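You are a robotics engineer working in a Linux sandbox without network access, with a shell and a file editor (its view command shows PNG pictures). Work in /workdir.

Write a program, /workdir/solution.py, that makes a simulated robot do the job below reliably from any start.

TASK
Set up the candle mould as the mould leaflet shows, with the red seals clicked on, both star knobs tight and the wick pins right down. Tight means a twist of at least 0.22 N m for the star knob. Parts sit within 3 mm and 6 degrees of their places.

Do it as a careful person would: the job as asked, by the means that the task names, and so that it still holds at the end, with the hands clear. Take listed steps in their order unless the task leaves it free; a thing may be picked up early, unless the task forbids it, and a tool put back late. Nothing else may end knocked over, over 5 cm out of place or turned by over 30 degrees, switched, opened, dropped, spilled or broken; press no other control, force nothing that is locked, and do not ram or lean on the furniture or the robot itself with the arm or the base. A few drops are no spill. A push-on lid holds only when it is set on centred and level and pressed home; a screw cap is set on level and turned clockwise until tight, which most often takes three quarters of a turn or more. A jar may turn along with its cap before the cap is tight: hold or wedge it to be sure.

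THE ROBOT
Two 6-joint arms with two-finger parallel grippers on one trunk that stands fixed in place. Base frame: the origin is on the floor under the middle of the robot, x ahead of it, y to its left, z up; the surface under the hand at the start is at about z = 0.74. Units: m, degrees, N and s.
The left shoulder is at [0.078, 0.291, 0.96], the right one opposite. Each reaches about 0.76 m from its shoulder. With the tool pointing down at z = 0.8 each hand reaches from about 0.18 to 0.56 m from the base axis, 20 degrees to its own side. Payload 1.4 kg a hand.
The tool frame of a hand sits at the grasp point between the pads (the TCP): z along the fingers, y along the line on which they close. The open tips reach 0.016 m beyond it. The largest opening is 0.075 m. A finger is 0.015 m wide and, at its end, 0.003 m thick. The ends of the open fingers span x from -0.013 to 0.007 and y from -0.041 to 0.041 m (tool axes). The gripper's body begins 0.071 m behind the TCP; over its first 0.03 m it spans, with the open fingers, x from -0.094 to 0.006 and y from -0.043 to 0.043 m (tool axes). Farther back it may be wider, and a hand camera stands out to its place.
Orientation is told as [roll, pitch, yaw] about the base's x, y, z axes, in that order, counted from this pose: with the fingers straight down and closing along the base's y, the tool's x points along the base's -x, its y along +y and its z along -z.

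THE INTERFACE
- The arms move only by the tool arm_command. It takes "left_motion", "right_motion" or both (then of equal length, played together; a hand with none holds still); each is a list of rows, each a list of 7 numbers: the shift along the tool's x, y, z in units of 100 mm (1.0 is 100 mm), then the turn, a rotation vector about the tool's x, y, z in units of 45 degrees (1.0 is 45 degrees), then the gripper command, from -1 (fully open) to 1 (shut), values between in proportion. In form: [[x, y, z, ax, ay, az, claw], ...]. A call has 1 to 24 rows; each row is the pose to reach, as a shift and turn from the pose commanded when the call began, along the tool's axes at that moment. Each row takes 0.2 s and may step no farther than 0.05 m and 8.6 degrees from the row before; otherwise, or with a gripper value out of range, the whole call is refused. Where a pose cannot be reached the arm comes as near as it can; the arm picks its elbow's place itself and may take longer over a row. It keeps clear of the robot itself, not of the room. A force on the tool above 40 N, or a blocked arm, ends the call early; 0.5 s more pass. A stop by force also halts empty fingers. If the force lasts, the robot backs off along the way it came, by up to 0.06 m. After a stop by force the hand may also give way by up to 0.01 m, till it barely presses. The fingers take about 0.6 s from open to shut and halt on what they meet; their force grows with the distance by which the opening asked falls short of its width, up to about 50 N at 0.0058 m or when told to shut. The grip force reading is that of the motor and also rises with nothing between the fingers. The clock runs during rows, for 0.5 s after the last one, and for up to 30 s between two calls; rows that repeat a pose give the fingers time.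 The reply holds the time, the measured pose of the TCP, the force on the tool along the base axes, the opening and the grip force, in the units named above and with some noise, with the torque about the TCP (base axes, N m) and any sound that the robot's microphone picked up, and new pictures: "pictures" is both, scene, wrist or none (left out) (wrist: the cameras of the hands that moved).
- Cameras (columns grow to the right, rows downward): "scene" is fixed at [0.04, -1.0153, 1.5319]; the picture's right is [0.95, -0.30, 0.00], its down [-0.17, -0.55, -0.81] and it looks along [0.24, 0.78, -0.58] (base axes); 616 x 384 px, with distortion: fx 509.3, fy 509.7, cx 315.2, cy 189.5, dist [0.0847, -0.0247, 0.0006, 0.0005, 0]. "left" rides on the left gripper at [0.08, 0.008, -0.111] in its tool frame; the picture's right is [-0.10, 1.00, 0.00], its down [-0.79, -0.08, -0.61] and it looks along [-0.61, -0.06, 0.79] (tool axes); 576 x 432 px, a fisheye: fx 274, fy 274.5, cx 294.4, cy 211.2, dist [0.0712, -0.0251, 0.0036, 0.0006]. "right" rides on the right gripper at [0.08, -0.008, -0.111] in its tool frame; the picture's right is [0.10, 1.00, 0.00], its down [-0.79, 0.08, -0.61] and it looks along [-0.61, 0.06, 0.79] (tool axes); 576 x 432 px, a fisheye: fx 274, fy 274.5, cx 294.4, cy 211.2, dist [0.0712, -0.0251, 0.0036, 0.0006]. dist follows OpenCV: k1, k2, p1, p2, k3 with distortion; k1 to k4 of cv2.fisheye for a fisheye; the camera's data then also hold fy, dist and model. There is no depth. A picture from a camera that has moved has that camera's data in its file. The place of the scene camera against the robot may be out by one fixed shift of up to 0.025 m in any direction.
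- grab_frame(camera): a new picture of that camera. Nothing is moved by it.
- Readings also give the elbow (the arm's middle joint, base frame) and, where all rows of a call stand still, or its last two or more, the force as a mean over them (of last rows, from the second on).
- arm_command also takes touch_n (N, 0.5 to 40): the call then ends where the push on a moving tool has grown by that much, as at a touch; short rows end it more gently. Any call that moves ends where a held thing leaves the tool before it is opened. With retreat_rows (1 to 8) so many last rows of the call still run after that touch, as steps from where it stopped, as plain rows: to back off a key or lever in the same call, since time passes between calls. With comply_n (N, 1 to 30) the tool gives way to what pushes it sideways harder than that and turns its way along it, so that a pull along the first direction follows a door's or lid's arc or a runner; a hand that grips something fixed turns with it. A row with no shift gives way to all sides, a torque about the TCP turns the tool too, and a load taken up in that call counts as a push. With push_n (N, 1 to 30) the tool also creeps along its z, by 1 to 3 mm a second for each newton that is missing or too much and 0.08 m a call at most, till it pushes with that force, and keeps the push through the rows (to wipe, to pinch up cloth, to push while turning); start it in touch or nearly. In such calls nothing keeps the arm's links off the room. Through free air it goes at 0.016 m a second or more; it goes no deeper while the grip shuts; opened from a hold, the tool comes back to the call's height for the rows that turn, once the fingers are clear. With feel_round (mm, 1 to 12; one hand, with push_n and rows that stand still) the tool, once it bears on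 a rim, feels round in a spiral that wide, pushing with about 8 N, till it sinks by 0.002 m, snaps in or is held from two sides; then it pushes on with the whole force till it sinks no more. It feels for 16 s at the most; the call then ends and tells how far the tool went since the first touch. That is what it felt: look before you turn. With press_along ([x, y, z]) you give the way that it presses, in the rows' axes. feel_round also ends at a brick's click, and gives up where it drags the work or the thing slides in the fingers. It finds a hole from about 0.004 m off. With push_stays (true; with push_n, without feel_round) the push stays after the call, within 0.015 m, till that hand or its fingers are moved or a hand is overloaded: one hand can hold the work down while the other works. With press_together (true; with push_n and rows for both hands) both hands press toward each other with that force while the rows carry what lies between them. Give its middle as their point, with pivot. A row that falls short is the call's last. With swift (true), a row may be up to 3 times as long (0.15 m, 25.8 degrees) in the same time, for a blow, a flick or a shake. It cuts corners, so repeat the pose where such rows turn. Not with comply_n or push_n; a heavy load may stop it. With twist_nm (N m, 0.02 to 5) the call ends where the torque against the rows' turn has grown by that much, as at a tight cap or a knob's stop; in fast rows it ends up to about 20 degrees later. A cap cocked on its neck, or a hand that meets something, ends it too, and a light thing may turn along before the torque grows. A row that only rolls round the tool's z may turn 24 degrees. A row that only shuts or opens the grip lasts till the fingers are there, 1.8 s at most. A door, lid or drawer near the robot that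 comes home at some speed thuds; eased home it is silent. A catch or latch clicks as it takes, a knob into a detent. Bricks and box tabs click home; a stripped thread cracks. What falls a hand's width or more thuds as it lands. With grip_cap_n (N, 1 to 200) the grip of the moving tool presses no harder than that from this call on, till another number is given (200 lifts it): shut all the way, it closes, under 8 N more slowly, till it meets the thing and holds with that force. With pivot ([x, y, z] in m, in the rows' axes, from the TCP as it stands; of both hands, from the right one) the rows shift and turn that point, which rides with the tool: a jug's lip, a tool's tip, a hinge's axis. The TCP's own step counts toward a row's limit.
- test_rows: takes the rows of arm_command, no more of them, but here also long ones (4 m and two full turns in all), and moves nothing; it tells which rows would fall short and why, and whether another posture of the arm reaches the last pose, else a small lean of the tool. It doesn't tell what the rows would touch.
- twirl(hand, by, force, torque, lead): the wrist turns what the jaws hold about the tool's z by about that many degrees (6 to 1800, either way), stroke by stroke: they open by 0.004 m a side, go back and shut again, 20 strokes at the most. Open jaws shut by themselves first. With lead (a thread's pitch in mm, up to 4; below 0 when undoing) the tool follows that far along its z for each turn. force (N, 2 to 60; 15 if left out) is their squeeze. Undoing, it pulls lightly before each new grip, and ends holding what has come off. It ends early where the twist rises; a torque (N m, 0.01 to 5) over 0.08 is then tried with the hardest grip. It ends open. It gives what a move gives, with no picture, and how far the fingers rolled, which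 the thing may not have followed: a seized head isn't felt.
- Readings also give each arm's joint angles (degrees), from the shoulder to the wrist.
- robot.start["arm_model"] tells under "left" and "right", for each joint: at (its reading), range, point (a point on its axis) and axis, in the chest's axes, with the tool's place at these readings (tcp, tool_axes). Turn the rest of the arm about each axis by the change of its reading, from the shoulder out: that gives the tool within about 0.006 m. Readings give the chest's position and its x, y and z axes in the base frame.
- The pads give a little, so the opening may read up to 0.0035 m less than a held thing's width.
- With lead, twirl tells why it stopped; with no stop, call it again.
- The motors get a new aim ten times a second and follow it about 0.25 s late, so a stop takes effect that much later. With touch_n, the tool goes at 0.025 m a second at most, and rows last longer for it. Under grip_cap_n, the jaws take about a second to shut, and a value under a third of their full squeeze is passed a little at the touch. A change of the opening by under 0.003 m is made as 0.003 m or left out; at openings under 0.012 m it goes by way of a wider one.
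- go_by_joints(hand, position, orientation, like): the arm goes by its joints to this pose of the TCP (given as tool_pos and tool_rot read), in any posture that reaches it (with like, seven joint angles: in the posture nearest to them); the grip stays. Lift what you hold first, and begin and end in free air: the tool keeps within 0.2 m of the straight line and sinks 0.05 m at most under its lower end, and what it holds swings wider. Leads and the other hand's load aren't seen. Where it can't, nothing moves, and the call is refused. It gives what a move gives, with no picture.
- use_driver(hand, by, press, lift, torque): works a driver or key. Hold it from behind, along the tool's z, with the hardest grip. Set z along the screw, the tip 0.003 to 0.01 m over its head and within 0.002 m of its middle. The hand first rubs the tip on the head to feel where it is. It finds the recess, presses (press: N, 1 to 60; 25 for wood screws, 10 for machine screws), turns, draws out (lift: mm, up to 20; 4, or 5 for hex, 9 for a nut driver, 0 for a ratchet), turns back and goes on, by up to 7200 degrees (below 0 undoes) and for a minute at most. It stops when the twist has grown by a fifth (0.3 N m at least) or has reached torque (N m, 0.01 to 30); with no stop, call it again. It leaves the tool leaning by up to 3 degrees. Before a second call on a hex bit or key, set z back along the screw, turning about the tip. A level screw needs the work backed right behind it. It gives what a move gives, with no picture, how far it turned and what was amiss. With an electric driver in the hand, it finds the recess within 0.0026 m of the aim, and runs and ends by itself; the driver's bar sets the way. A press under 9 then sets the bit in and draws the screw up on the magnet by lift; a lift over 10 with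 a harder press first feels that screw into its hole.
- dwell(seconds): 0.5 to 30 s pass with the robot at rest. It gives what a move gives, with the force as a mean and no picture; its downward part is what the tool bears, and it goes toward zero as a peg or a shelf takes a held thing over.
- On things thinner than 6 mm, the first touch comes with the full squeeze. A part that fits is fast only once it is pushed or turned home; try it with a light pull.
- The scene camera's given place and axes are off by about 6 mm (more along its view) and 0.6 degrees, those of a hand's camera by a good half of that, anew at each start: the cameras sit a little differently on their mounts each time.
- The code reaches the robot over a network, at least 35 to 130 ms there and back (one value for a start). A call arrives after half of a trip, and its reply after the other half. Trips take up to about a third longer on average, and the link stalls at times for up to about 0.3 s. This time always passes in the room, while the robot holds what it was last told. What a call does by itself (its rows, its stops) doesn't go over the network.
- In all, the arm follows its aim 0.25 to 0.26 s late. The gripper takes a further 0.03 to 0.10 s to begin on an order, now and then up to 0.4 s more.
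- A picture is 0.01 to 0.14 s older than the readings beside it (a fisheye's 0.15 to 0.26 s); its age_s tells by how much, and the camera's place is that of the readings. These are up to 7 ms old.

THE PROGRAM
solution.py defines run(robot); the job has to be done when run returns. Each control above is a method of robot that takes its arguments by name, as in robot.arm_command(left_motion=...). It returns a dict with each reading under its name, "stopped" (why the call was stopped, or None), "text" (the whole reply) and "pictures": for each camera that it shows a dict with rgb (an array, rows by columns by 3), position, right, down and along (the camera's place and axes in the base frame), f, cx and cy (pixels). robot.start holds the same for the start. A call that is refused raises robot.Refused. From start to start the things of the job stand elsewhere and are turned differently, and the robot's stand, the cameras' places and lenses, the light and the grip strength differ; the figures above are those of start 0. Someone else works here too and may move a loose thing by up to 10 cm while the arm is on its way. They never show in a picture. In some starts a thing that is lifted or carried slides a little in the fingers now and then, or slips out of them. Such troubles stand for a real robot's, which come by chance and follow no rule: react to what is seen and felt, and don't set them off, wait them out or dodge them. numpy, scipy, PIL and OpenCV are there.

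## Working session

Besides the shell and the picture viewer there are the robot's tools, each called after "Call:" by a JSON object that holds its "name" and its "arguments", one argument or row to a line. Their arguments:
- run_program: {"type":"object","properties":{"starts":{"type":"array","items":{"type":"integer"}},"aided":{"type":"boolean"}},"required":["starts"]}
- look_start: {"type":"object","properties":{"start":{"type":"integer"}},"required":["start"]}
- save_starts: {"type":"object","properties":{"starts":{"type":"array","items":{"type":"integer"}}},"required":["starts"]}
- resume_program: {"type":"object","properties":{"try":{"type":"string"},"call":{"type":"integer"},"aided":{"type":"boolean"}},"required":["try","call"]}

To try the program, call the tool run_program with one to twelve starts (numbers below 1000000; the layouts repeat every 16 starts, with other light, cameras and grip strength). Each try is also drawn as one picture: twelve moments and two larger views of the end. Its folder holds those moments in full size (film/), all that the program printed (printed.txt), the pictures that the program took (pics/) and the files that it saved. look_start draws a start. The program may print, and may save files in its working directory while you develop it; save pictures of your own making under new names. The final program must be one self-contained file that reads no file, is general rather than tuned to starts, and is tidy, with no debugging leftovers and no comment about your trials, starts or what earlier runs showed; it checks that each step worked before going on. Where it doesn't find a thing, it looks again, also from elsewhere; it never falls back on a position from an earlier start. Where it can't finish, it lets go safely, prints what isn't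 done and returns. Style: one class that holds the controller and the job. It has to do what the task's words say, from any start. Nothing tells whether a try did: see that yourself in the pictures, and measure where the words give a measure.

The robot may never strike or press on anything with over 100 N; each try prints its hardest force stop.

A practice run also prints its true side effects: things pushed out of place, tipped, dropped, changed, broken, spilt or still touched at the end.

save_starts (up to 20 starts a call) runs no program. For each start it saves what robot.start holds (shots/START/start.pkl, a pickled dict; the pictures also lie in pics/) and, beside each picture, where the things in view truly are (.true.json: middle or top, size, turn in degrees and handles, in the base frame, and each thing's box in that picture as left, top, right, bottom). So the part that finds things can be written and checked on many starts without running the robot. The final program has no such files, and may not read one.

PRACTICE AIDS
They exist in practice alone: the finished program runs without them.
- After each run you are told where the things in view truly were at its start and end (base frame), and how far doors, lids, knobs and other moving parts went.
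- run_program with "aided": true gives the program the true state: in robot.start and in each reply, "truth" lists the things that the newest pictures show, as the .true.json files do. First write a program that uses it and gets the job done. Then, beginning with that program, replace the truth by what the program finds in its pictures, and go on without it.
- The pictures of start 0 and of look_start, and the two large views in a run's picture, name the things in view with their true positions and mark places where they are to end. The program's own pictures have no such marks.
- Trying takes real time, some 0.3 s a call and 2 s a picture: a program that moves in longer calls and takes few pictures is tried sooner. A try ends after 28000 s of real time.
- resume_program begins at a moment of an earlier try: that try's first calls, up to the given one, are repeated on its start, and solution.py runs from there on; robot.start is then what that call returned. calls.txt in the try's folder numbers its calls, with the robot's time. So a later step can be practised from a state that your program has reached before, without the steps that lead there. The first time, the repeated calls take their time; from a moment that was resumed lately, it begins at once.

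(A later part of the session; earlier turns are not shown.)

```bash
cd /workdir && wc -l src/* && cat build.sh && cat src/a_geo.py
```

```text
  378 src/a_geo.py
  284 src/b_shapes.py
  586 src/c_job.py
 1248 total
#!/bin/bash
# build.sh            -> solution.py with harness;  build.sh RUN CALL -> with replay;  build.sh final -> clean
cd /workdir
cat src/a_geo.py src/b_shapes.py src/c_job.py > solution.py
[ "$1" = final ] && exit 0
cat dev/harness.py >> solution.py
[ -n "$1" ] && echo "REPLAY = ('$1', $2)" >> solution.py
[ -f dev/extra.py ] && cat dev/extra.py >> solution.py
python3 -c "import ast;ast.parse(open('solution.py').read())"
"""Set up the candle mould: seals, tubes, pouring plate, star knobs, wick bar, wick pins.

The arms' readings are some degrees out, so each arm is first calibrated against the mould base
as its hand camera sees it. From then on all poses are in the mould's frame: the origin is on the
table under the middle of the base, x points away from the robot, y along the base, z up.
Parts are measured by fitting their edges to the hand pictures, on the table and in the fingers.
"""
from functools import lru_cache
from itertools import groupby, permutations, product
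from types import SimpleNamespace as Record

import cv2
import numpy as np
from scipy.optimize import least_squares
from scipy.spatial import ConvexHull
from scipy.spatial.transform import Rotation

MM = 0.001
DEG = np.pi / 180
X, Y, Z = np.eye(3)
DOWN = np.diag([-1.0, 1.0, -1.0])
SIDE = {"left": 1, "right": -1}
TABLE_Z = 0.74
OPEN = 0.075
TIP = 0.0155


# ---------------------------------------------------------------- poses and arm kinematics

def pose(position=(0, 0, 0), axes=np.eye(3)):
    T = np.eye(4)
    T[:3, :3], T[:3, 3] = axes, position
    return T


def inverse(T):
    return pose(-T[:3, :3].T @ T[:3, 3], T[:3, :3].T)


def apply(T, points):
    return np.asarray(points) @ T[:3, :3].T + T[:3, 3]


def turn(vector):
    return cv2.Rodrigues(np.array(vector, float))[0]


def twist(six):
    return pose(six[:3], turn(six[3:6]))


def untwist(T):
    return np.r_[T[:3, 3], Rotation.from_matrix(T[:3, :3]).as_rotvec()]


def blend(A, B, share):
    return A @ twist(share * untwist(inverse(A) @ B))


def shifted(T, shift):
    return pose(T[:3, 3] + shift, T[:3, :3])


def turned(T, vector, about):
    """T turned about an axis through the point `about`."""
    return pose(about, turn(vector)) @ pose(-np.asarray(about)) @ T


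def flat(x, y, z=0.0, yaw=0.0):
    return pose((x, y, z), turn(yaw * Z))


def heading(T):
    return np.arctan2(T[1, 0], T[0, 0])


def slant(T):
    return np.arccos(np.clip(T[2, 2], -1, 1))


def pointing(yaw, tilt=0.0, roll=0.0):
    """Tool axes: the fingers point down, tilted away from the camera, which looks toward yaw."""
    return turn(yaw * Z) @ turn(-tilt * Y) @ turn(roll * X) @ DOWN


def spread(xy, z, tilt, yaw):
    """Standard deviations of a pose, from millimetres and degrees."""
    return np.array([xy * MM, xy * MM, z * MM, tilt * DEG, tilt * DEG, yaw * DEG])


UPPER_ARM = 0.264
FOREARM = np.array([0.245, 0.0, 0.06])
WRIST_DROP = 0.074
WRIST_TO_TCP = np.array([-0.044, 0.0, -0.1663])
JOINT_LOW = np.array([-140, -80, 24, -84, 8, -114]) * DEG
JOINT_HIGH = np.array([165, 112, 158, 84, 172, 114]) * DEG


def arm_root(hand):
    return np.array([0.06, 0.3 * SIDE[hand], 0.96])


def forward(hand, q):
    """The tool pose at the joint angles q, in the robot's frame."""
    side = SIDE[hand]
    swing, pitch = turn(-side * q[0] * Z), turn((q[1] + q[2] + q[3] - np.pi) * Y)
    wrist = (0.02 * X + turn(q[1] * Y) @ (UPPER_ARM * Z) + turn((q[1] + q[2] - np.pi / 2) * Y) @ FOREARM
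             - pitch @ (WRIST_DROP * Z))
    axes = swing @ pitch @ turn(side * (q[4] - np.pi / 2) * X) @ turn(side * q[5] * Z)
    return pose(arm_root(hand) + swing @ wrist + axes @ WRIST_TO_TCP, axes @ DOWN)


def joints(hand, T):
    """The joint angles for a tool pose; the elbow comes out straight if it is too far."""
    side, axes = SIDE[hand], T[:3, :3] @ DOWN
    wrist = T[:3, 3] - axes @ WRIST_TO_TCP - arm_root(hand)
    swing = np.arctan2(wrist[1], wrist[0])
    M = turn(-swing * Z) @ axes
    pitch, lean, roll = np.arctan2(M[0, 2], M[2, 2]), np.arcsin(-M[1, 2]), np.arctan2(M[1, 0], M[1, 1])
    out = np.hypot(wrist[0], wrist[1]) + WRIST_DROP * np.sin(pitch) - 0.02
    up = wrist[2] + WRIST_DROP * np.cos(pitch)
    a, b = UPPER_ARM, np.linalg.norm(FOREARM)
    bend = np.arccos(np.clip((out ** 2 + up ** 2 - a * a - b * b) / (2 * a * b), -1, 1))
    shoulder = np.arctan2(out, up) - np.arctan2(b * np.sin(bend), a + b * np.cos(bend))
    elbow = bend + np.arctan2(FOREARM[2], FOREARM[0])
    return np.array([-side * swing, shoulder, elbow, pitch + np.pi - shoulder - elbow,
                     np.pi / 2 + side * lean, side * roll])


# ---------------------------------------------------------------- convex solids

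def solid(corners):
    corners = np.array(corners, float)
    planes = np.unique(ConvexHull(corners).equations.round(6), axis=0)
    return Record(corners=corners, planes=planes)


def block(x0, x1, y0, y1, z0, z1):
    return solid([(x, y, z) for x in (x0, x1) for y in (y0, y1) for z in (z0, z1)])


def column(y, z0, z1, r0, r1=None):
    angles = np.arange(16) * np.pi / 8
    return solid([(r * np.cos(a), y + r * np.sin(a), z) for a in angles for r, z in ((r0, z0), (r1 or r0, z1))])


def surface(solids, step=5 * MM):
    """Points all over the faces of the solids."""
    points = []
    for body in solids:
        for corners in body.corners[ConvexHull(body.corners).simplices]:
            n = int(np.linalg.norm(corners - np.roll(corners, 1, 0), axis=1).max() / step) + 1
            points.append(np.array([(i, j, n - i - j) for i in range(n + 1) for j in range(n + 1 - i)]) / n @ corners)
    points = np.vstack(points)
    return points[np.unique((points / step).round(), axis=0, return_index=True)[1]]


def hidden(points, eye, solids, margin):
    """Which points the solids, grown by margin, hide from the eye."""
    out = np.zeros(len(points), bool)
    for body in solids:
        normals, offsets = body.planes[:, :3], body.planes[:, 3] - margin
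        start, end = points @ normals.T + offsets, normals @ eye + offsets
        crossing = start / np.where(np.abs(start - end) < 1e-9, 1e-9, start - end)
        enter = np.where(start > 0, crossing, 0).max(1)
        leave = np.where(end > 0, crossing, 1).min(1)
        out |= (enter < leave) & ~((start > 0) & (end > 0)).any(1)
    return out


def clearance(points, solids):
    """A lower bound of the distance between the points and the solids."""
    return min((points @ b.planes[:, :3].T + b.planes[:, 3]).max(1).min(initial=1.0) for b in solids)


FINGER_SECTIONS = ((-0.011, 0.0055, 0.003, TIP), (-0.034, 0.0055, 0.009, -0.009),
                   (-0.060, 0.0055, 0.020, -0.034), (-0.094, 0.0055, 0.027, -0.050),
                   (-0.094, 0.0055, 0.027, -0.075))
HAND_BODY = [block(-0.094, 0.006, -0.046, 0.046, -0.101, -0.061), block(-0.080, -0.010, -0.036, 0.036, -0.25, -0.10)]
CAMERA_BODY = [block(0.0, 0.080, -0.018, 0.018, -0.135, -0.115), block(0.062, 0.108, -0.026, 0.026, -0.145, -0.100)]
LINE_OF_SIGHT = [solid([(0.08, side * 0.012, -0.111) for side in (-1, 1)]
                       + [(x, side * 0.018, z) for x, z in ((0.012, -0.04), (0.04, -0.015)) for side in (-1, 1)])]


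@lru_cache(maxsize=None)
def finger_solids(width_mm):
    half = width_mm * MM / 2
    return [solid([(x, side * (half + y), z) for x0, x1, thick, z in pair for x in (x0, x1) for y in (0, thick)])
            for side in (-1, 1) for pair in zip(FINGER_SECTIONS, FINGER_SECTIONS[1:])]


def hand_solids(width):
    return finger_solids(round(width / MM)) + HAND_BODY


HAND_POINTS = surface(hand_solids(OPEN) + CAMERA_BODY, 25 * MM)
ROBOT_BODY = [block(-0.2, 0.162, -0.5, 0.5, 0.6, 0.85)] + [
    solid(column(0, -0.16, 0.12, 0.075).corners + arm_root(hand)) for hand in SIDE]


def slack(hand, q):
    """How far the arm is from the end of a joint's useful range, or the hand from the robot (2 mm a degree)."""
    angle = min((q - JOINT_LOW).min(), (JOINT_HIGH - q).min())
    if angle <= 0:
        return angle
    return min(angle, clearance(apply(forward(hand, q), HAND_POINTS), ROBOT_BODY) * DEG / (2 * MM))


# ---------------------------------------------------------------- pictures and edge fitting

# A cue is the direction in which the colour inside an edge differs from the colour outside it.
ANY = np.zeros(3)
LIGHT = np.array([0.3, 0.59, 0.11])
DARK = -LIGHT
RED = np.array([1.0, -1.0, 0.0])
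BLUE = np.array([0.0, -1.0, 1.0])
YELLOW = np.array([0.5, 0.5, -1.0])


def make_view(picture, hand, width):
    """A hand picture with its lens and its read pose; colours are relative to the table's mat."""
    rgb = cv2.GaussianBlur(picture["rgb"].astype(np.float32), (0, 0), 0.6)
    green = (rgb[..., 1] > 1.08 * np.maximum(rgb[..., 0], rgb[..., 2])) & (rgb[..., 1] > 60)
    mat = np.median(rgb[green], axis=0) if green.sum() > 500 else np.array([105, 135, 100], np.float32)
    u, _, vt = np.linalg.svd(np.array([picture["right"], picture["down"], picture["along"]]).T)
    return Record(hand=hand, width=width, colour=rgb / mat, mat=mat, read=pose(picture["position"], u @ vt),
                  focus=np.array([picture["f"], picture["fy"]]), centre=np.array([picture["cx"], picture["cy"]]),
                  warp=np.r_[np.asarray(picture["dist"])[3::-1], 1.0], camera=None, tool=None, held=[])


def project(view, points):
    """Pixels of points that are given in the camera's frame."""
    radius = np.hypot(points[..., 0], points[..., 1]) + 1e-12
    angle = np.arctan2(radius, points[..., 2])
    bent = angle * np.polyval(view.warp, np.minimum(angle, 1.6) ** 2)
    return points[..., :2] * (bent / radius)[..., None] * view.focus + view.centre


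def rays(view, pixels):
    offset = (np.asarray(pixels, float) - view.centre) / view.focus
    bent = np.linalg.norm(offset, axis=-1) + 1e-12
    angle = bent
    for _ in range(8):
        angle = bent / np.polyval(view.warp, angle ** 2)
    return np.concatenate([offset * (np.sin(angle) / bent)[..., None], np.cos(angle)[..., None]], -1)


def sample(image, pixels):
    pixels = pixels.astype(np.float32)
    return cv2.remap(image, pixels[..., 0], pixels[..., 1], cv2.INTER_CUBIC, borderMode=cv2.BORDER_REPLICATE)


def in_picture(view, pixels):
    size = np.array(view.colour.shape[1::-1])
    return ((pixels > 3) & (pixels < size - 4)).all(-1) & (np.linalg.norm(pixels - view.centre, axis=-1) < 296)


def segment(a, b, cue, step=3 * MM):
    """Edge points as rows of position, tangent and cue; the inside is to the left of the tangent."""
    a, b = np.array(a, float), np.array(b, float)
    length = np.linalg.norm(b - a)
    count = max(2, round(length / step))
    points = a + (np.arange(count)[:, None] + 0.5) / count * (b - a)
    return np.hstack([points, np.tile(np.r_[(b - a) / length, cue], (count, 1))])


def ring(y, z, radius, cue, step=2 * MM, lobes=0, depth=0.0):
    angles = np.linspace(0, 2 * np.pi, max(14, round(2 * np.pi * radius / step)), endpoint=False)
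    r, slope = radius + depth * (np.cos(lobes * angles) - 1), -depth * lobes * np.sin(lobes * angles)
    out, along = (np.c_[np.cos(a), np.sin(a), 0 * a] for a in (angles, angles + np.pi / 2))
    tangents = along + out * (slope / r)[:, None]
    tangents /= np.linalg.norm(tangents, axis=1)[:, None]
    return np.hstack([out * r[:, None] + (0, y, z), tangents, np.tile(cue, (len(angles), 1))])


def flanks(eye, y, z0, z1, r0, r1, cue, step=3 * MM):
    """The two outline edges of an upright cylinder or cone."""
    toward = eye[:2] - (0, y)
    at_eye = r0 + (r1 - r0) * (eye[2] - z0) / (z1 - z0)
    opening = np.arccos(np.clip(at_eye / (np.linalg.norm(toward) + 1e-9), -1, 1))
    edges = []
    for side in (1, -1):
        angle = np.arctan2(toward[1], toward[0]) + side * opening
        ends = [(r * np.cos(angle), y + r * np.sin(angle), z) for r, z in ((r0, z0), (r1, z1))]
        edges.append(segment(*ends[::side], cue, step))
    return np.vstack(edges)


def rectangle(half_x, half_y, z, cue):
    corners = [(half_x, -half_y, z), (half_x, half_y, z), (-half_x, half_y, z), (-half_x, -half_y, z)]
    return np.vstack([segment(corners[i - 1], corners[i], cue) for i in range(4)])


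def facing(edges, eye):
    """For the level edges of an upright wall: how squarely the wall's outside faces the eye."""
    toward = eye - edges[:, :3]
    return np.cross(edges[:, 3:6], toward)[:, 2] / -np.linalg.norm(toward, axis=1)


def outline(eye, top, foot, crease=None):
    """What shows of an upright body: the far part of its top edge and the near part of its foot."""
    edges = [top[facing(top, eye) < 0.03], foot[facing(foot, eye) > 0.03]]
    return np.vstack(edges + ([] if crease is None else [crease[facing(crease, eye) > 0.2]]))


def visible_edges(view, shape, T, others):
    """The edges of a shape at pose T that nothing hides; others are (solids, pose) pairs."""
    eye = apply(inverse(T), view.camera[:3, 3])
    edges = shape.edges(eye)
    edges = edges[in_picture(view, project(view, apply(inverse(view.camera) @ T, edges[:, :3])))]
    edges = edges[~hidden(edges[:, :3], eye, shape.solids, -0.4 * MM)]
    for solids, place, margin in [(hand_solids(view.width), view.tool, 1.0 * MM), *view.held, *others]:
        to_other = inverse(place) @ T
        edges = edges[~hidden(apply(to_other, edges[:, :3]), apply(to_other, eye), solids, margin)]
    return edges


def edge_profiles(view, M, edges, reach):
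    """Pixels, inward normals, and the edge strength at each offset along the normals."""
    pixels = project(view, apply(M, edges[:, :3]))
    tangents = project(view, apply(M, edges[:, :3] + 1e-4 * edges[:, 3:6])) - pixels
    tangents /= np.linalg.norm(tangents, axis=1)[:, None] + 1e-12
    normals = np.c_[tangents[:, 1], -tangents[:, 0]]
    offsets = np.arange(-reach - 1, reach + 1.01, 0.25)
    lines = pixels[:, None] + offsets[:, None] * normals[:, None]
    colours = sum(sample(view.colour, lines + along * tangents[:, None]) for along in (-0.8, 0, 0.8)) / 3
    change = colours[:, 4:] - colours[:, :-4]
    cues = edges[:, 6:9]
    strength = np.where(cues.any(1)[:, None], np.einsum("nsc,nc->ns", change, cues),
                        np.linalg.norm(change, axis=2) / np.sqrt(3))
    return pixels, normals, offsets[2:-2], strength


def match_edges(view, M, edges, reach):
    """For each edge point the best edge in the picture: its pixel, the normal and a weight."""
    pixels, normals, offsets, strength = edge_profiles(view, M, edges, reach)
    peaks = np.zeros_like(strength)
    middle = strength[:, 1:-1]
    peaks[:, 1:-1] = middle * ((middle >= strength[:, 2:]) & (middle > strength[:, :-2]))
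    peaks = np.maximum(peaks, 0) * np.exp(-(offsets / reach) ** 2)
    rows, best = np.arange(len(edges)), np.clip(peaks.argmax(1), 1, len(offsets) - 2)
    a, b, c = (strength[rows, best + k] for k in (-1, 0, 1))
    found = offsets[best] + 0.25 * np.clip(0.5 * (a - c) / (a - 2 * b + c - 1e-9), -1, 1)
    return pixels + found[:, None] * normals, normals, np.clip((peaks[rows, best] - 0.01) / 0.03, 0, 1)


def fit(views, shape, guess, sigma, about=None, reaches=(5, 3, 2, 1.5), others=(), start=None):
    """Fit a shape's pose to the pictures; sigma holds it near the guess, in the frame `about`.

    A seventh unknown takes up the blur, which moves all edges inward or outward alike.
    Gives the pose, its covariance, the share of the visible edge points found, and their number.
    """
    about = guess if about is None else about
    inside = inverse(about) @ guess
    state = np.zeros(7) if start is None else np.r_[untwist(inverse(about) @ start @ inverse(inside)), 0.0]
    prior = np.diag(1 / np.r_[sigma, shape.blur] ** 2)
    for reach in reaches:
        T, terms = about @ twist(state) @ inside, []
        for view in views:
            edges = visible_edges(view, shape, T, others)
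            edges = edges[edges[:, 6:].any(1) | (reach < 6)]
            if len(edges):
                terms.append((view, edges, *match_edges(view, inverse(view.camera) @ T, edges, reach)))
        for _ in range(3):
            normal, slope, hits, seen = prior.copy(), prior @ state, 0.0, 0
            probes = [about @ twist(state[:6] + step) @ inside for step in np.vstack([np.zeros(6), 1e-6 * np.eye(6)])]
            for view, edges, found, normals, weight in terms:
                to_camera, signed = inverse(view.camera), edges[:, 6:].any(1)
                miss = [((project(view, apply(to_camera @ P, edges[:, :3])) - found) * normals).sum(1) for P in probes]
                J = np.c_[(np.array(miss[1:]) - miss[0]).T / 1e-6, signed]
                error = miss[0] + state[6] * signed
                trust = weight / (1 + (4 * error / reach) ** 2) / (0.45 * reach) ** 2
                normal += J.T @ (J * trust[:, None])
                slope += J.T @ (trust * error)
                hits, seen = hits + (weight * (np.abs(error) < 0.9)).sum(), seen + len(edges)
            state = state - np.linalg.solve(normal, slope)
    return Record(pose=about @ twist(state) @ inside, covariance=np.linalg.inv(normal)[:6, :6],
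                  score=hits / max(seen, 1), seen=seen, blur=state[6])
```

```bash
cd /workdir && cat src/b_shapes.py
```

```text
# ---------------------------------------------------------------- the parts

# Each part's origin is under its middle; z is up and y runs along it.
STUDS = (30 * MM, -30 * MM)
POSTS = (93 * MM, -93 * MM)
BASE_TOP = 13 * MM
STUD_TOP = 18.7 * MM
SHOULDER = 93.6 * MM
THREAD_TOP = 109.5 * MM
PILOT_TOP = 133 * MM
PLATE_FLOOR = 5 * MM
KNOB_DOWN = 99.8 * MM


def base_edges(eye):
    cue = (BLUE + DARK) / 2
    edges = [outline(eye, rectangle(40.5 * MM, 110.3 * MM, 12.2 * MM, cue), rectangle(39.8 * MM, 109.9 * MM, 3.1 * MM, cue),
                     rectangle(39 * MM, 109.2 * MM, 12.8 * MM, LIGHT))]
    edges += [ring(y, STUD_TOP, 5.8 * MM, LIGHT) for y in STUDS]
    for y in POSTS:
        edges += [flanks(eye, y, BASE_TOP, SHOULDER, 6.3 * MM, 6.3 * MM, ANY), ring(y, SHOULDER, 6.2 * MM, LIGHT),
                  flanks(eye, y, SHOULDER, THREAD_TOP, 2.6 * MM, 2.6 * MM, ANY, 2 * MM),
                  flanks(eye, y, THREAD_TOP, PILOT_TOP - 3 * MM, 2.1 * MM, 2.1 * MM, ANY, 2 * MM)]
    return np.vstack(edges)


def seal_edges(eye):
    return np.vstack([outline(eye, ring(0, 18.7 * MM, 20.55 * MM, RED), ring(0, 0.6 * MM, 20.75 * MM, RED)),
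                      flanks(eye, 0, 2 * MM, 17 * MM, 20.75 * MM, 20.75 * MM, RED), ring(0, 9.2 * MM, 1.7 * MM, DARK)])


def tube_edges(eye):
    return np.vstack([ring(0, 80 * MM, 25 * MM, LIGHT), ring(0, 80 * MM, 21.8 * MM, DARK),
                      flanks(eye, 0, 10 * MM, 78 * MM, 25 * MM, 25 * MM, ANY)])


def plate_edges(eye):
    cue = (RED + YELLOW) / 2
    floor, foot = (rectangle(29 * MM, 106 * MM, z, cue) for z in (PLATE_FLOOR, 0))
    ends = np.abs(floor[:, 1]) > 59 * MM
    rim = rectangle(29 * MM, 58.4 * MM, 14 * MM, cue)
    edges = [outline(eye, np.vstack([floor[ends], rim[np.abs(rim[:, 4]) > 0.5]]), foot),
             rectangle(29 * MM, 58.4 * MM, 14 * MM, ANY)[np.abs(rim[:, 3]) > 0.5]]
    edges += [ring(y, PLATE_FLOOR, 20 * MM, ANY) for y in STUDS]
    edges += [ring(y, PLATE_FLOOR, 3.5 * MM, ANY, 1 * MM) for y in POSTS]
    return np.vstack(edges)


def knob_edges(eye):
    top, foot = (ring(0, z, 16.75 * MM, DARK, 1.5 * MM, 6, 1.28 * MM) for z in (19.8 * MM, 7.8 * MM))
    top[facing(top, eye) > 0, 6:] = ANY
    return np.vstack([top, foot[facing(foot, eye) > 0], ring(0, 19.8 * MM, 3.2 * MM, DARK, 1 * MM)])


def bar_edges(eye):
    top, foot = rectangle(9 * MM, 106 * MM, 12 * MM, (RED + LIGHT) / 2), rectangle(9 * MM, 106 * MM, 0, RED)
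    edges = [outline(eye, top, foot, rectangle(9 * MM, 106 * MM, 12 * MM, LIGHT))]
    edges += [ring(y, 12 * MM, 1.9 * MM, DARK, 0.8 * MM) for y in STUDS]
    edges += [ring(y, 12 * MM, 2.7 * MM, ANY, 0.8 * MM) for y in POSTS]
    return np.vstack(edges)


def pin_edges(eye):
    top, foot = (ring(0, z, 6.8 * MM, YELLOW, 1.2 * MM) for z in (129.5 * MM, 113 * MM))
    return np.vstack([outline(eye, top, foot), flanks(eye, 0, 113 * MM, 129 * MM, 6.8 * MM, 6.8 * MM, YELLOW, 1.5 * MM),
                      flanks(eye, 0, 2 * MM, 113 * MM, 1.45 * MM, 1.45 * MM, ANY)])


def stand_edges(eye):
    top, foot = (rectangle(22.5 * MM, 45 * MM, z, RED) for z in (45 * MM, 0))
    return outline(eye, top, foot, rectangle(22.5 * MM, 45 * MM, 45 * MM, LIGHT))


def kind(name, edges, solids, face, colour, tolerance, symmetry, blur=0.5):
    """A kind of part. It is searched for by its top face: half width, half length (0 if round), height.

    Its colour there is the brightness and the ratios of red and of blue to green, against the mat's.
    """
    points = surface(solids)
    return Record(name=name, edges=edges, solids=solids, points=points, face=np.array(face) * MM,
                  top=max(points[:, 2].max(), face[2] * MM), long=symmetry == 2,
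                  colour=np.log(colour), tolerance=np.array(tolerance), symmetry=symmetry, blur=blur)


def handling(shape, width, low, rise, ys, z, gap, proud, push):
    """How a part is gripped (its width, the height of the fingertips on it), how far it is lifted straight,
    where it belongs on the mould, how far above that it is lined up, how far above that it may come
    to rest before it is pressed home, and with what force that is done."""
    vars(shape).update(width=width * MM, low=low * MM, rise=rise * MM, gap=gap * MM, proud=proud * MM, push=push,
                       places=[flat(0, y, z * MM) for y in ys])


BASE = kind("mould base", base_edges,
            [block(-39.5 * MM, 39.5 * MM, -109.5 * MM, 109.5 * MM, 3 * MM, 12.5 * MM)]
            + [column(y, 0, STUD_TOP, 5.7 * MM) for y in STUDS]
            + [column(y, 0, z, r * MM) for y in POSTS for z, r in ((SHOULDER, 6.3), (THREAD_TOP, 2.9), (PILOT_TOP, 2.2))],
            (40, 110, 12), (0.8, 1.06, 1.43), (0.5, 0.08, 0.1), 2)
SEAL = kind("seal", seal_edges, [column(0, 0, 9 * MM, 21 * MM)], (20, 0, 19), (0.44, 3.05, 1.03), (0.6, 0.25, 0.15), 24)
TUBE = kind("tube", tube_edges, [column(0, 0, 80 * MM, 25 * MM)], (20, 0, 80), (0.28, 1.07, 1.07), (0.35, 0.15, 0.2), 24)
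PLATE = kind("pouring plate", plate_edges,
             [block(-29 * MM, 29 * MM, -106 * MM, 106 * MM, 0, PLATE_FLOOR)]
             + [block(x * MM, (x + 2.6) * MM, -58.5 * MM, 58.4 * MM, 0, 14 * MM) for x in (-29, 26.4)]
             + [block(-29 * MM, 29 * MM, y * MM, (y + 2.6) * MM, 0, 14 * MM) for y in (-58.4, 55.8)],
             (29, 106, 6), (0.8, 1.85, 0.76), (0.8, 0.2, 0.14), 2)
KNOB = kind("star knob", knob_edges, [column(0, 8 * MM, 20 * MM, 15.5 * MM), column(0, 0, 8 * MM, 7 * MM)],
            (15, 0, 18), (0.45, 1.19, 1.24), (0.55, 0.1, 0.12), 24)
BAR = kind("wick bar", bar_edges, [block(-9 * MM, 9 * MM, -106 * MM, 106 * MM, 0, 12 * MM)],
           (9, 106, 12), (1.25, 1.39, 0.92), (0.35, 0.1, 0.1), 2)
PIN = kind("wick pin", pin_edges, [column(0, 0, 113 * MM, 1.45 * MM), column(0, 113 * MM, 130 * MM, 6.8 * MM)],
           (7, 0, 128), (0.95, 1.5, 0.47), (0.6, 0.16, 0.3), 24)
STAND = kind("pin block", stand_edges, [block(-22.5 * MM, 22.5 * MM, -45 * MM, 45 * MM, 0, 45 * MM)],
             (22.5, 45, 45), (0.75, 1.72, 0.86), (0.6, 0.12, 0.12), 2)

handling(SEAL, width=42, low=5, rise=20, ys=STUDS, z=13, gap=10, proud=7.5, push=28)
handling(TUBE, width=50, low=60, rise=20, ys=STUDS, z=13, gap=24, proud=8, push=9)
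handling(PLATE, width=58, low=3, rise=30, ys=[0], z=94.5, gap=43, proud=4, push=7)
handling(KNOB, width=34, low=6, rise=20, ys=POSTS, z=106, gap=31, proud=4, push=3)
handling(BAR, width=18, low=2.5, rise=25, ys=[0], z=119.7, gap=17, proud=5, push=7)
handling(PIN, width=14, low=116, rise=54, ys=STUDS, z=18.7, gap=117, proud=7, push=12)


# ---------------------------------------------------------------- searching the table

CELL = 2 * MM
WORK_AREA = np.array([-0.30, 0.26, -0.46, 0.46])
MATS = (((1, 1, 1), (0.9, 0.09, 0.12)), ((0.7, 0.95, 1.55), (0.9, 0.15, 0.2)))


def open_sight(view):
    """A mask of the pixels that the hand and the lens's rim leave free."""
    pixels = np.stack(np.meshgrid(np.arange(1.5, view.colour.shape[1], 4), np.arange(1.5, view.colour.shape[0], 4)), -1)
    to_tool = inverse(view.tool) @ view.camera
    far = apply(to_tool, rays(view, pixels).reshape(-1, 3))
    covered = hidden(far, to_tool[:3, 3], hand_solids(view.width), 3 * MM).reshape(pixels.shape[:2])
    free = (in_picture(view, pixels) & ~covered).astype(np.float32)
    return cv2.resize(free, view.colour.shape[1::-1], interpolation=cv2.INTER_NEAREST)


def likeness(view, colour, tolerance):
    logs = np.log(np.maximum(view.colour, 0.02))
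    features = logs[..., [1, 0, 2]] - logs[..., 1:2] * np.float32((0, 1, 1))
    return np.exp(-0.5 * (((features - colour) / tolerance) ** 2).sum(-1) ** 2 / 3).astype(np.float32)


def table_grid(area, z):
    x, y = np.meshgrid(np.arange(area[0], area[1], CELL), np.arange(area[2], area[3], CELL), indexing="ij")
    return np.stack([x, y, np.full_like(x, z)], -1)


def chart(views, grid, colour, tolerance):
    """How like the colour the grid's points look, as a mean over the views that see them from above."""
    total, weights = 0.0, 0.005
    for view in views:
        pixels = project(view, apply(inverse(view.camera), grid)).astype(np.float32)
        offset = view.camera[:3, 3] - grid
        steep = np.clip(offset[..., 2] / np.linalg.norm(offset, axis=-1) - 0.4, 0, 1)
        weight = cv2.remap(open_sight(view), pixels, None, cv2.INTER_NEAREST) * steep ** 2
        total = total + weight * cv2.remap(likeness(view, colour, tolerance), pixels, None, cv2.INTER_LINEAR)
        weights = weights + weight
    return np.float32(total / weights)


def find_clutter(views, parts):
    """Points on whatever else stands around the mats; it is taken to rise as steeply as the leaflet."""
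    grid = table_grid(WORK_AREA + (-0.1, 0.15, -0.1, 0.1), 0)
    taken = np.uint8(sum(chart(views, grid, np.log(colour), tolerance) for colour, tolerance in MATS) < 0.2)
    for part in parts:
        local = np.abs(apply(inverse(part.pose), grid)[..., :2])
        taken[(local < np.abs(part.shape.points[:, :2]).max(0) + 10 * MM).all(-1)] = 0
    taken = cv2.morphologyEx(taken, cv2.MORPH_OPEN, cv2.getStructuringElement(cv2.MORPH_ELLIPSE, (25, 25)))
    grid[..., 2] = np.minimum(22 * MM + 1.4 * CELL * cv2.distanceTransform(taken, cv2.DIST_L2, 3), 0.28)
    return grid[::4, ::4][taken[::4, ::4] > 0]


def search(views, shape, area, count):
    """Places in the area (x from, x to, y from, y to) that look like the shape's top face, the best first."""
    half_x, half_y, z = shape.face
    grid = table_grid(area, z)
    like = chart(views, grid, shape.colour, shape.tolerance)
    size = int((np.hypot(half_x, half_y) + 10 * MM) / CELL)
    x, y = np.mgrid[-size:size + 1, -size:size + 1] * CELL
    yaws, scores = np.arange(-90, 90, 3 if half_y else 180) * DEG, []
    for yaw in yaws:
        across, along = np.abs(x * np.cos(yaw) + y * np.sin(yaw)), np.abs(y * np.cos(yaw) - x * np.sin(yaw))
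        outside = np.maximum(across - half_x, along - half_y) if half_y else np.hypot(x, y) - half_x
        inner, band = outside < 0, (outside > 3 * MM) & (outside < 9 * MM)
        scores.append(cv2.filter2D(like, -1, inner / inner.sum() - band / band.sum(), borderType=cv2.BORDER_CONSTANT))
    best, places = np.max(scores, 0), []
    while len(places) < count and best.max() > 0.15:
        i, j = np.unravel_index(best.argmax(), best.shape)
        places.append((best[i, j], flat(*grid[i, j, :2], 0, yaws[np.argmax([s[i, j] for s in scores])])))
        best[np.linalg.norm(grid - grid[i, j], axis=-1) < max(1.8 * half_x, 0.4 * half_y, 15 * MM)] = 0
    return places


# ---------------------------------------------------------------- arm calibration

# Unknowns of an arm: the place of the robot against the mould, joint offsets, the place of the hand.
ARM_PRIOR = np.r_[0.1, 0.1, 0.015, 1 * DEG, 1 * DEG, 10 * DEG, np.array([1, 0.5, 0.8, 2.5, 1.5, 2.5]) * DEG,
                  spread(0.8, 1.5, 0.3, 0.3)]
ARM_SCATTER = spread(0.25, 0.3, 0.06, 0.06)
JOINT_PLAY = 0.1 * DEG
JOINT_SOFTNESS = np.array([0, 0.045, 0.03, 0.37, 0.8, 0]) * DEG
ROUGH_MOULD = pose((0.435, -0.15, TABLE_Z))


def sag(hand, q):
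    """How far the joints give under the arm's weight; the sums are masses times lever arms."""
    side, pitch = SIDE[hand], turn((q[1] + q[2] + q[3] - np.pi) * Y)
    gripper = turn(side * (q[4] - np.pi / 2) * X) @ turn(side * q[5] * Z) @ (-0.012, 0, -0.047)
    wrist = pitch[0] @ (gripper + (0.0135, 0, -0.104))
    elbow = wrist + turn((q[1] + q[2] - np.pi / 2) * Y)[0] @ (0.5, 0, 0.143)
    torque = 9.81 * np.array([0, elbow + 0.855 * np.sin(q[1]), elbow, wrist, -side * gripper[1] * pitch[0, 0], 0])
    return JOINT_SOFTNESS * torque + JOINT_PLAY * np.tanh(torque / 0.08)


def hand_pose(hand, errors, q):
    """Where the fingers are in the mould's frame, if the joints read q."""
    q = q + errors[6:12]
    return twist(errors[:6]) @ inverse(ROUGH_MOULD) @ forward(hand, q + sag(hand, q)) @ twist(errors[12:])


def hand_angles(hand, errors, T):
    q = joints(hand, ROUGH_MOULD @ inverse(twist(errors[:6])) @ T @ inverse(twist(errors[12:])))
    return q - sag(hand, q) - errors[6:12]


def calibrate(hand, errors, eye, sights):
    """The arm's errors that explain best where its camera saw the base: sights of angles, pose and weights."""
    def misfit(values):
        misses = [s.weights @ untwist(s.camera @ inverse(hand_pose(hand, values, s.angles) @ eye)) for s in sights]
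        return np.concatenate([miss / (1 + miss @ miss / 20) ** 0.25 for miss in misses] + [values / ARM_PRIOR])
    return least_squares(misfit, errors, x_scale=ARM_PRIOR, max_nfev=8).x


def find_fingertips(views, eye):
    """The camera's true pose on the hand, from where the open fingers' tips show in its pictures."""
    light = np.percentile([view.colour[..., 1] for view in views], 70, axis=0).astype(np.float32)
    tips, pixels = np.array([(0.006, side * 0.0392, TIP) for side in (-1, 1)]), []
    for expected in project(views[0], apply(inverse(eye), tips)):
        grid = expected + np.stack(np.meshgrid(np.arange(-30, 30, 0.25), np.arange(-22, 30, 0.25)), -1)
        patch = sample(light, grid)
        labels = cv2.connectedComponents(np.uint8(patch < np.percentile(patch, (3, 70)).mean()))[1]
        finger = labels == np.bincount(labels[-1], minlength=2)[1:].argmax() + 1
        top = finger.any(1).argmax()
        pixels.append((grid[top:top + 10][finger[top:top + 10]][:, 0].mean(), grid[top, 0, 1]))

    def misfit(error):
        seen = project(views[0], apply(inverse(eye @ twist(error)), tips))
        return np.r_[(seen - pixels).ravel() / 0.3, error / spread(2.5, 2.5, 0.35, 0.35)]
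    return eye @ twist(least_squares(misfit, np.zeros(6), x_scale=MM).x)


# ---------------------------------------------------------------- the tip of a held pin

def find_pin_tip(view, T):
    """The pixel of the tip of the pin at about T, where the thin line of its shaft ends; None if unclear."""
    near, far = project(view, apply(inverse(view.camera) @ T, [(0, 0, 30 * MM), (0, 0, 0)]))
    along = (far - near) / np.linalg.norm(far - near)
    steps = np.arange(-40, 40, 0.25)
    line = far + steps[:, None] * along + np.array([-3, 0, 3])[:, None, None] * (-along[1], along[0])
    left, middle, right = np.sqrt(np.maximum(sample(view.colour, line), 0))
    ridge = np.minimum(*(np.linalg.norm(middle - side, axis=1) for side in (left, right)))
    ends = np.arange(36, len(steps) - 12)
    jump, *beside = (np.linalg.norm(colour[ends + 6] - colour[ends - 6], axis=1) for colour in (middle, left, right))
    before = np.min([ridge[ends - back] for back in range(6, 37, 3)], axis=0)
    scores = np.minimum(before, jump - np.minimum(*beside)) - ridge[ends + 7]
    end = ends[(scores * np.exp(-0.5 * (steps[ends] / 20) ** 2)).argmax()]
    if scores[end - ends[0]] < 0.06:
        return None
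    change = np.diff(middle[end - 10:end + 11], axis=0) @ (middle[end + 6] - middle[end - 6])
    weights = np.maximum(change - change.max() / 3, 0)
    return far + (weights @ (steps[end - 10:end + 10] + 0.125) / weights.sum() - 1.4) * along


def pin_toward(view, T, pixel):
    """The pin's pose T, swung about its head till its tip shows at the pixel."""
    length = 121 * MM
    head, eye, ray = apply(T, length * Z), view.camera[:3, 3], view.camera[:3, :3] @ rays(view, pixel)
    nearest = eye + ray * (ray @ (head - eye))
    tip = nearest + ray * np.sqrt(max(0, length ** 2 - (head - nearest) @ (head - nearest)))
    return turned(T, np.cross(T[:3, 2], (head - tip) / length), head)
```

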